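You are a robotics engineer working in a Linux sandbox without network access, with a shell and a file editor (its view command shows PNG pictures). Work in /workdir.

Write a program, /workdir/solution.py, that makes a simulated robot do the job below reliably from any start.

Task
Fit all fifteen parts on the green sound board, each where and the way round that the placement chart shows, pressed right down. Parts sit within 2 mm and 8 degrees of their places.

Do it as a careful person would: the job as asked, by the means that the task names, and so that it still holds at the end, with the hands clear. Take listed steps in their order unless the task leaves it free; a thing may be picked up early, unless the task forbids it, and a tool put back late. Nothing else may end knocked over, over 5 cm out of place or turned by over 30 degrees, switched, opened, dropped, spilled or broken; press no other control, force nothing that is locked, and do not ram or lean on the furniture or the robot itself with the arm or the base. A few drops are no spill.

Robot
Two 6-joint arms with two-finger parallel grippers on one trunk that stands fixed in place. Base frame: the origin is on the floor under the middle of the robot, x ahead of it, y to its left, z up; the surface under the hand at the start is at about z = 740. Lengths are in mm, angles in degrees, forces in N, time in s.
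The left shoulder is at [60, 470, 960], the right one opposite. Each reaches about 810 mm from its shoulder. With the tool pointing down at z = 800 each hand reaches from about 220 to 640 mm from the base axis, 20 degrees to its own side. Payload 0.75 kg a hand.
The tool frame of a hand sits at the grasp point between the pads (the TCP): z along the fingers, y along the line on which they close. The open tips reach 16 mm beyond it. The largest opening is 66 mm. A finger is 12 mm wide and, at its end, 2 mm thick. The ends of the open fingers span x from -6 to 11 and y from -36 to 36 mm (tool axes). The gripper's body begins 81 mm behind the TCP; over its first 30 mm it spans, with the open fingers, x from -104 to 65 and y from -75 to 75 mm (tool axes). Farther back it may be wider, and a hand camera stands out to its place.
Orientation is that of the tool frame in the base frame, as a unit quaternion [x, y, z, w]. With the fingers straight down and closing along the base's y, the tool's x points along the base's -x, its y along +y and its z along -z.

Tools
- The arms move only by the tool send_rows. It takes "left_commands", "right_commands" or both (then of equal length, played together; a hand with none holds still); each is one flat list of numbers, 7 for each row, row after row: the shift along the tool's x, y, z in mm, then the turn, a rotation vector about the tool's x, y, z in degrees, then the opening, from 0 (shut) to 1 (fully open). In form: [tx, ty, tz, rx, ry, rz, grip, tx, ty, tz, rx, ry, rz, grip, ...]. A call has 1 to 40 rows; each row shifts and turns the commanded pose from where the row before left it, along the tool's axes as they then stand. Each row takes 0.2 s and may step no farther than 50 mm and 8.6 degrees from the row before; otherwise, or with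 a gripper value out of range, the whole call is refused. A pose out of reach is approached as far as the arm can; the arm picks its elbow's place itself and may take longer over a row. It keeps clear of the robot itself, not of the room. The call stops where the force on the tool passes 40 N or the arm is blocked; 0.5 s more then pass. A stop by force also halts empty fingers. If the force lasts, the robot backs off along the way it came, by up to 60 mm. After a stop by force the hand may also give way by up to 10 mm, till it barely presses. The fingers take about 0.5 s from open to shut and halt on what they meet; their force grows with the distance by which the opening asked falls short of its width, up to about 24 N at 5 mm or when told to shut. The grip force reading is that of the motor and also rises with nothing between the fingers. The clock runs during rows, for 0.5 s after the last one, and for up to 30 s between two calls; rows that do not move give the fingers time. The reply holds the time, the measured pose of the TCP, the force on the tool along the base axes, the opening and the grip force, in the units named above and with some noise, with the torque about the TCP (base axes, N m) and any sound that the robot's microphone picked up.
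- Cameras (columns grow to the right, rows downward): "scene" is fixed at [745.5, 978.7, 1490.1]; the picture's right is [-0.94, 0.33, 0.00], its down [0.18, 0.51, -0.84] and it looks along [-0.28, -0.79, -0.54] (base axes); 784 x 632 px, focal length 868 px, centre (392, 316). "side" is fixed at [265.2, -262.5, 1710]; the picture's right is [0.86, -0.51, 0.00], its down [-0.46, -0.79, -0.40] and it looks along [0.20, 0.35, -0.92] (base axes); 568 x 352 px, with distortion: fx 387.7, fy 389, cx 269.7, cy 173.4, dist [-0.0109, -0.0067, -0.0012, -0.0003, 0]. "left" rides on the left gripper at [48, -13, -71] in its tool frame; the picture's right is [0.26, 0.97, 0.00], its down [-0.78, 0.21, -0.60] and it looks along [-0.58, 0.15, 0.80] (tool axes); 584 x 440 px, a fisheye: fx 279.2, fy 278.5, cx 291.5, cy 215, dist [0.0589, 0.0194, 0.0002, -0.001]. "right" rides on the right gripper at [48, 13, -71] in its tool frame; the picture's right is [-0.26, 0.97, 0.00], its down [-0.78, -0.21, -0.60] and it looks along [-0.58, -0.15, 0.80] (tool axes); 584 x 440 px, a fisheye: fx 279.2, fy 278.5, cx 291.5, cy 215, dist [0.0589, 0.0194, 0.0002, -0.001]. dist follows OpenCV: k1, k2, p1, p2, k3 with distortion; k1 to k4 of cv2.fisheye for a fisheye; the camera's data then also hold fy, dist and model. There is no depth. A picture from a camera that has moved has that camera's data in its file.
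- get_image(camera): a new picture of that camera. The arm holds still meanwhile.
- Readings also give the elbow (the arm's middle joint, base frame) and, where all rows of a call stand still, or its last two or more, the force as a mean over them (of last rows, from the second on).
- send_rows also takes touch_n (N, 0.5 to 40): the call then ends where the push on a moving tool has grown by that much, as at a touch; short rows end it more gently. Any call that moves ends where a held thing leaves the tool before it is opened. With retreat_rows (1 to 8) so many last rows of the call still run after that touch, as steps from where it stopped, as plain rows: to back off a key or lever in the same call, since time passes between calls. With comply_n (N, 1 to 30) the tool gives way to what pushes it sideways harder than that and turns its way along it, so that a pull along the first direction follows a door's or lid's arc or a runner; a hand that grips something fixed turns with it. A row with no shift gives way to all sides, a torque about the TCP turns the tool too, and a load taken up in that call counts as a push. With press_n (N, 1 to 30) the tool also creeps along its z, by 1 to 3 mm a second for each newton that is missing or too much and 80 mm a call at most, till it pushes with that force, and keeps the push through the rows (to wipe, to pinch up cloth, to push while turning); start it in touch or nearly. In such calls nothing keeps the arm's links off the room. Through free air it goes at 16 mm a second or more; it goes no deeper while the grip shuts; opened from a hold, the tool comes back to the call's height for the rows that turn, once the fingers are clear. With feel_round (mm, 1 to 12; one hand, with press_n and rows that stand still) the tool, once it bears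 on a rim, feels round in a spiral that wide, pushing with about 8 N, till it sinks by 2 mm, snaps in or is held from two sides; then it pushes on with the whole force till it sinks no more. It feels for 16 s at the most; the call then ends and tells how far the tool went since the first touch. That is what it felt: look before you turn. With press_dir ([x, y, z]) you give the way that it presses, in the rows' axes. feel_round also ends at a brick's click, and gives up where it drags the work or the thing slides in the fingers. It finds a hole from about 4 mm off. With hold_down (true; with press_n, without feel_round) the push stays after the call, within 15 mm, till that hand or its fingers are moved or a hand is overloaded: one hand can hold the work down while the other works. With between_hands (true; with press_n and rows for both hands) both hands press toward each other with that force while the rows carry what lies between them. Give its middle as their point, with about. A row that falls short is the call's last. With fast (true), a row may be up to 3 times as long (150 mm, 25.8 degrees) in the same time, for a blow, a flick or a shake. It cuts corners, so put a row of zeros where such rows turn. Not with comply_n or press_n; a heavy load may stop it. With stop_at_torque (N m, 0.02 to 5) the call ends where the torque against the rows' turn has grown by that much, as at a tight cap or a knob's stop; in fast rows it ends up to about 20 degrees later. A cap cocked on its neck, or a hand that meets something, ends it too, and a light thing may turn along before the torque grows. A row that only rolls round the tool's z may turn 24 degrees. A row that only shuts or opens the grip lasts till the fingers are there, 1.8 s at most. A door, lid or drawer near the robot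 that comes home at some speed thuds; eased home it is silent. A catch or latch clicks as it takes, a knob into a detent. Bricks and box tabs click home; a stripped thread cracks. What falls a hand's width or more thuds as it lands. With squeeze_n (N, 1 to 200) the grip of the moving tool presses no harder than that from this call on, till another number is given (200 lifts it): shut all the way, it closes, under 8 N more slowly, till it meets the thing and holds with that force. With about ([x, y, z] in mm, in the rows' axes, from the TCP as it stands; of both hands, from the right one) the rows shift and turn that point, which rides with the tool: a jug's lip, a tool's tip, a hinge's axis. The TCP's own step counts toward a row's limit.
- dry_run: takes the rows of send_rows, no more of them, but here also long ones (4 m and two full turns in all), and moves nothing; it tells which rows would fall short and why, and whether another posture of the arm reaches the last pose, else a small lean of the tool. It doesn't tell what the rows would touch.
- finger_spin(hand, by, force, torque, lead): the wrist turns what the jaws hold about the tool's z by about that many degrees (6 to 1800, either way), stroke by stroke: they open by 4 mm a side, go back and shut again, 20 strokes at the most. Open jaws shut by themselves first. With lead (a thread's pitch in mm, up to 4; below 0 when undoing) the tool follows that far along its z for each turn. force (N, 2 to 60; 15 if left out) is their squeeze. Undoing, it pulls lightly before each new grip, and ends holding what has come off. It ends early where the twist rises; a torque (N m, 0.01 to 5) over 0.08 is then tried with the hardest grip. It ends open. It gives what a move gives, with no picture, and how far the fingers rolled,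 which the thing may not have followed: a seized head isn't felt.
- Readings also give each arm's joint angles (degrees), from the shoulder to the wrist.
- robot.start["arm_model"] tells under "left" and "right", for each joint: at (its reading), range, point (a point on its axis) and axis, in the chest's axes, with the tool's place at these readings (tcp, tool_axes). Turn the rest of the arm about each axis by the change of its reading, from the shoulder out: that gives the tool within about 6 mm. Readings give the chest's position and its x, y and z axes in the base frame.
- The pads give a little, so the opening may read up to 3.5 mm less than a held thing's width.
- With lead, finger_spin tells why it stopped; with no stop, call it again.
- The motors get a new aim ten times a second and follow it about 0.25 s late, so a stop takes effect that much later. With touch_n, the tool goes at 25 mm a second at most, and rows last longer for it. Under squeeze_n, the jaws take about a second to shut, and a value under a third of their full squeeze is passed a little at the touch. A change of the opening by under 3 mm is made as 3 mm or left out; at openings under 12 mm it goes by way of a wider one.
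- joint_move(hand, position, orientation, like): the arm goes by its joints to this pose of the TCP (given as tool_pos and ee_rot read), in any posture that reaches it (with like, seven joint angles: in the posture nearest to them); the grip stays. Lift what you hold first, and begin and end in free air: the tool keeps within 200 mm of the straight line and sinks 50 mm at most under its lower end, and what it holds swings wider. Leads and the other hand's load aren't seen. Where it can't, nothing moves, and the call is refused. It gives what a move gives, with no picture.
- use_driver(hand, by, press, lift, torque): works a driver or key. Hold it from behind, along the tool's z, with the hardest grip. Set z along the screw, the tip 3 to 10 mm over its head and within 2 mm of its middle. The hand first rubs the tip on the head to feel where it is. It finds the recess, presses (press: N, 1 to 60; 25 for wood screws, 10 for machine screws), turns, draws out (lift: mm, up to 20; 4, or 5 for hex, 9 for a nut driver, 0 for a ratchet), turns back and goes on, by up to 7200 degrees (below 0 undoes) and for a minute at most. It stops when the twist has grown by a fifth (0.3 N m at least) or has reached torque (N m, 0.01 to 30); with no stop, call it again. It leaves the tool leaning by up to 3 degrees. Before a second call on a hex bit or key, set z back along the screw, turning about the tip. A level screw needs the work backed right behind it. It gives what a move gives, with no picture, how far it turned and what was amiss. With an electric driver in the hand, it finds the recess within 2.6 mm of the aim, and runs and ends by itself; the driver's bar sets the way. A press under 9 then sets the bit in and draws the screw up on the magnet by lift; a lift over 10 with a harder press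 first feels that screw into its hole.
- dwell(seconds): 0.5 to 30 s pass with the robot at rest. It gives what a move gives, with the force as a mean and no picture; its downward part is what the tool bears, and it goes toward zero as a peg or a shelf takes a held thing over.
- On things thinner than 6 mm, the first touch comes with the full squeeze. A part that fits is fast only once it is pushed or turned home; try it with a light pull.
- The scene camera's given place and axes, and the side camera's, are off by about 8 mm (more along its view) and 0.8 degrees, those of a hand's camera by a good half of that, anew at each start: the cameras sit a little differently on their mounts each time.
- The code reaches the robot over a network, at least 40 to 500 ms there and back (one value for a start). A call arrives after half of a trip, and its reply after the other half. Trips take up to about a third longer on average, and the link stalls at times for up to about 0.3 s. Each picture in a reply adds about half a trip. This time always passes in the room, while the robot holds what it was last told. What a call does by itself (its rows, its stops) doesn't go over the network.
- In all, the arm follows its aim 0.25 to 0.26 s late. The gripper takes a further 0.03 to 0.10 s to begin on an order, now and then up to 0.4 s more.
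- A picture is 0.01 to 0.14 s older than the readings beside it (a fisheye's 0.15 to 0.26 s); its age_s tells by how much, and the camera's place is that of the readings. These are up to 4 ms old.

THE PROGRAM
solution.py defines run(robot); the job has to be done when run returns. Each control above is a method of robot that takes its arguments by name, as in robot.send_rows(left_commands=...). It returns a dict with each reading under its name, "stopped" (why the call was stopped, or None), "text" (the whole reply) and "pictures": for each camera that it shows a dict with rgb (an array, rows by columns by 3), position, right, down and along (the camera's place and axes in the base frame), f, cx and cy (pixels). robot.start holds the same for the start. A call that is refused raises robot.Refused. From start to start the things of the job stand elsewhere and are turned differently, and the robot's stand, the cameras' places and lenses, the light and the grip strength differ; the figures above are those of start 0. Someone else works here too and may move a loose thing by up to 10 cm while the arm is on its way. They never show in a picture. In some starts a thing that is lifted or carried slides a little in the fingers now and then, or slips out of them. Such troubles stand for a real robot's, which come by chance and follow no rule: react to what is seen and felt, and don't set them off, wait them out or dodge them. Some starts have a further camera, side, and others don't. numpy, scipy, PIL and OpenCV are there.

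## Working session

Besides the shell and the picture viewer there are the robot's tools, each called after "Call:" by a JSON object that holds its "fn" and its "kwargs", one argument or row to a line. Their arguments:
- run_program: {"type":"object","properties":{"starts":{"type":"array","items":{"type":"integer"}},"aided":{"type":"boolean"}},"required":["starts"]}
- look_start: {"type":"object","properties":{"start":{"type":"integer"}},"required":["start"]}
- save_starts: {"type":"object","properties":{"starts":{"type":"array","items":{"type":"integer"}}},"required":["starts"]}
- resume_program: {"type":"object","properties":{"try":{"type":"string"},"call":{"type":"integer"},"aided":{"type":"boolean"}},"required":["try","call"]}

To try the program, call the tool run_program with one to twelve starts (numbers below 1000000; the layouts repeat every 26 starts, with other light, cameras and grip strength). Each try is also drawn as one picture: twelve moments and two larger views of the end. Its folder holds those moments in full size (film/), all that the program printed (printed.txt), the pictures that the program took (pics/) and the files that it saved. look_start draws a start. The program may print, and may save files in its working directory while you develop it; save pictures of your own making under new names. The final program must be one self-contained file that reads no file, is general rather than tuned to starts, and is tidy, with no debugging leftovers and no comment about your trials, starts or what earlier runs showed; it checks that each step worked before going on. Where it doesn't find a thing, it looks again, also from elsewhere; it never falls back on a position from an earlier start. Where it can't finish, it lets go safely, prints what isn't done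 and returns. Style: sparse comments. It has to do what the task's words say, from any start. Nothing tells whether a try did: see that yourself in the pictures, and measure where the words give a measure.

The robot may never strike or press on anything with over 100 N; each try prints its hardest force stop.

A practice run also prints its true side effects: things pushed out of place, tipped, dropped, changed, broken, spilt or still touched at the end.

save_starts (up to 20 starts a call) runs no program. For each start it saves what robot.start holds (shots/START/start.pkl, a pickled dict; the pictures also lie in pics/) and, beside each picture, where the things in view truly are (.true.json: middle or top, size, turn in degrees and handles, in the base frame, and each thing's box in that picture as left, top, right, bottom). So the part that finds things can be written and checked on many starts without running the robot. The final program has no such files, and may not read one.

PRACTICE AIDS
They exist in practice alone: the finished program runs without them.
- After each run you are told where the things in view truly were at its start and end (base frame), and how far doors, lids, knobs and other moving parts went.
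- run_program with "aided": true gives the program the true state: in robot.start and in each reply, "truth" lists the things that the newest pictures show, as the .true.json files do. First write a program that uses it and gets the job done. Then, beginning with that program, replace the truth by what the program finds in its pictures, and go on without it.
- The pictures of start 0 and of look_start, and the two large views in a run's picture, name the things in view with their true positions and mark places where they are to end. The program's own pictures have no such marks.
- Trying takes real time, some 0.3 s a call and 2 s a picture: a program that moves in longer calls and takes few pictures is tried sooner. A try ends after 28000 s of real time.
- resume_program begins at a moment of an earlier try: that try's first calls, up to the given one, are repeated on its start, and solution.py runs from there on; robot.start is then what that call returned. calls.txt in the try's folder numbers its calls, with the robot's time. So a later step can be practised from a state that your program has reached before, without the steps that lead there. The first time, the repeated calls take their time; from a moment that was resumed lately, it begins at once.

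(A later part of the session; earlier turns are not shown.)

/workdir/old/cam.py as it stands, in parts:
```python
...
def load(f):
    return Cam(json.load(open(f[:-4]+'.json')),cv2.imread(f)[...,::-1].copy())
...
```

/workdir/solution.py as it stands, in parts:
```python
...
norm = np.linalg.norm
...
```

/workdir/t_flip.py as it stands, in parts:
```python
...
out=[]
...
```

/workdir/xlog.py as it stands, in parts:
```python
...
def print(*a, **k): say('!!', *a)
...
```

```bash
cd /workdir && awk '{print $1, $2, $4}' runs/044_start121/calls.txt | awk '$3=="dwell"{if(!s){s=$1;t=$2};if($1-l>3&&l){print s,l,n,"dwells",t;s=$1;t=$2;n=0};n++;l=$1}END{print s,l,n,"dwells",t}'; cmp solution.py runs/044_start121/solution.py && echo same file as tested; python - <<'EOF'
import json,glob,numpy as np,cv2
d='runs/044_start121/pics/'
fs=sorted(glob.glob(d+'*.json'),key=lambda f:int(f.split('/')[-1].split('_')[0]));out=[]
for f in fs:
    j=json.load(open(f))
    if 'along' not in j: continue
    v=np.array([562,-142,760])-j['position'];r=np.linalg.norm(v);ang=np.degrees(np.arccos(v@j['along']/r))
    if r<175 and ang<24: out.append(f)
print([f.split('/')[-1][:-5] for f in out])
ims=[]
for f in [out[int(i)] for i in np.linspace(0,len(out)-1,8)]:
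    im=cv2.resize(cv2.imread(f[:-4]+'png')[40:280,132:452],(400,300));cv2.putText(im,f.split('/')[-1][:-5],(5,20),0,.7,(0,255,255),2);ims.append(im)
cv2.imwrite('/tmp/m.png',np.vstack([np.hstack(ims[:4]),np.hstack(ims[4:])]))
EOF
```

```text
303 345 22 dwells 990.3
396 396 1 dwells 1710.5
424 426 2 dwells 1805.9
same file as tested
['118_right', '186_right', '199_right', '201_right', '204_right', '341_right', '433_right', '435_right', '437_right', '439_right', '477_right', '508_right', '510_right', '512_right', '566_right', '735_right', '782_right', '848_right', '1393_right', '1395_right', '1398_right']
```

View /tmp/m.png

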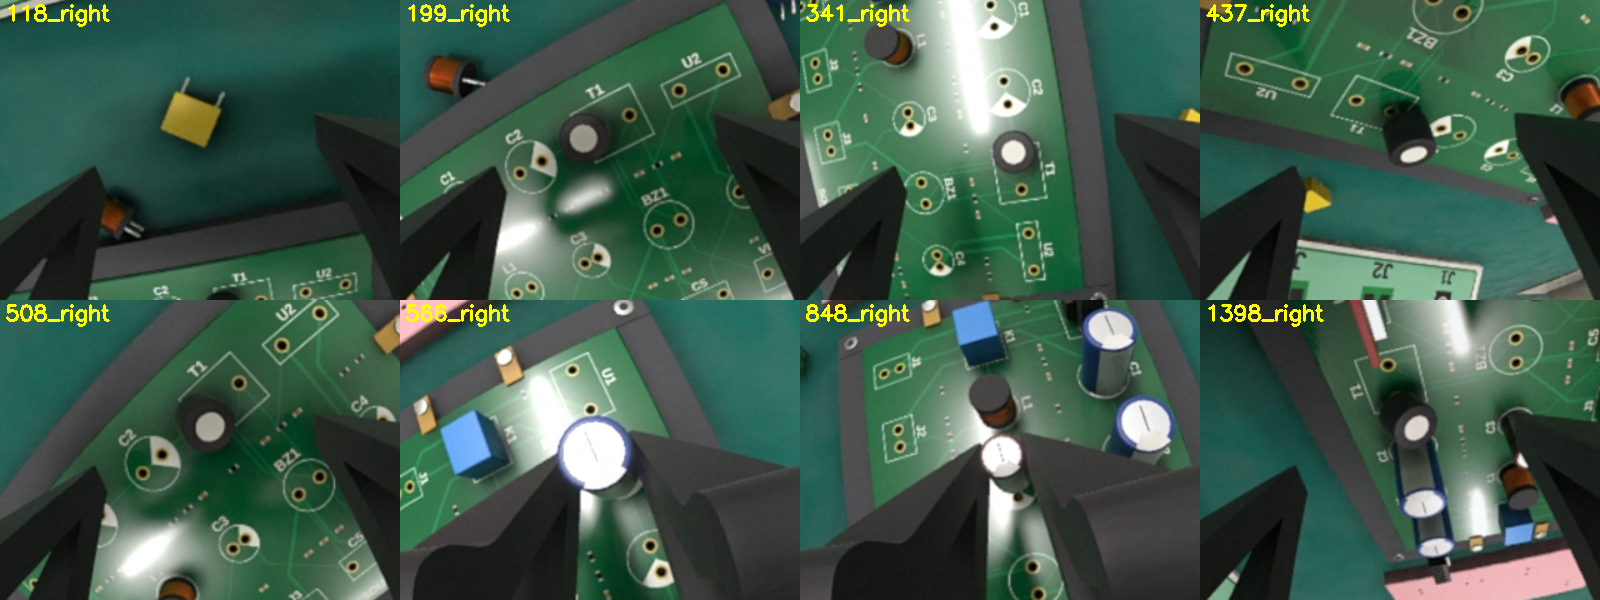

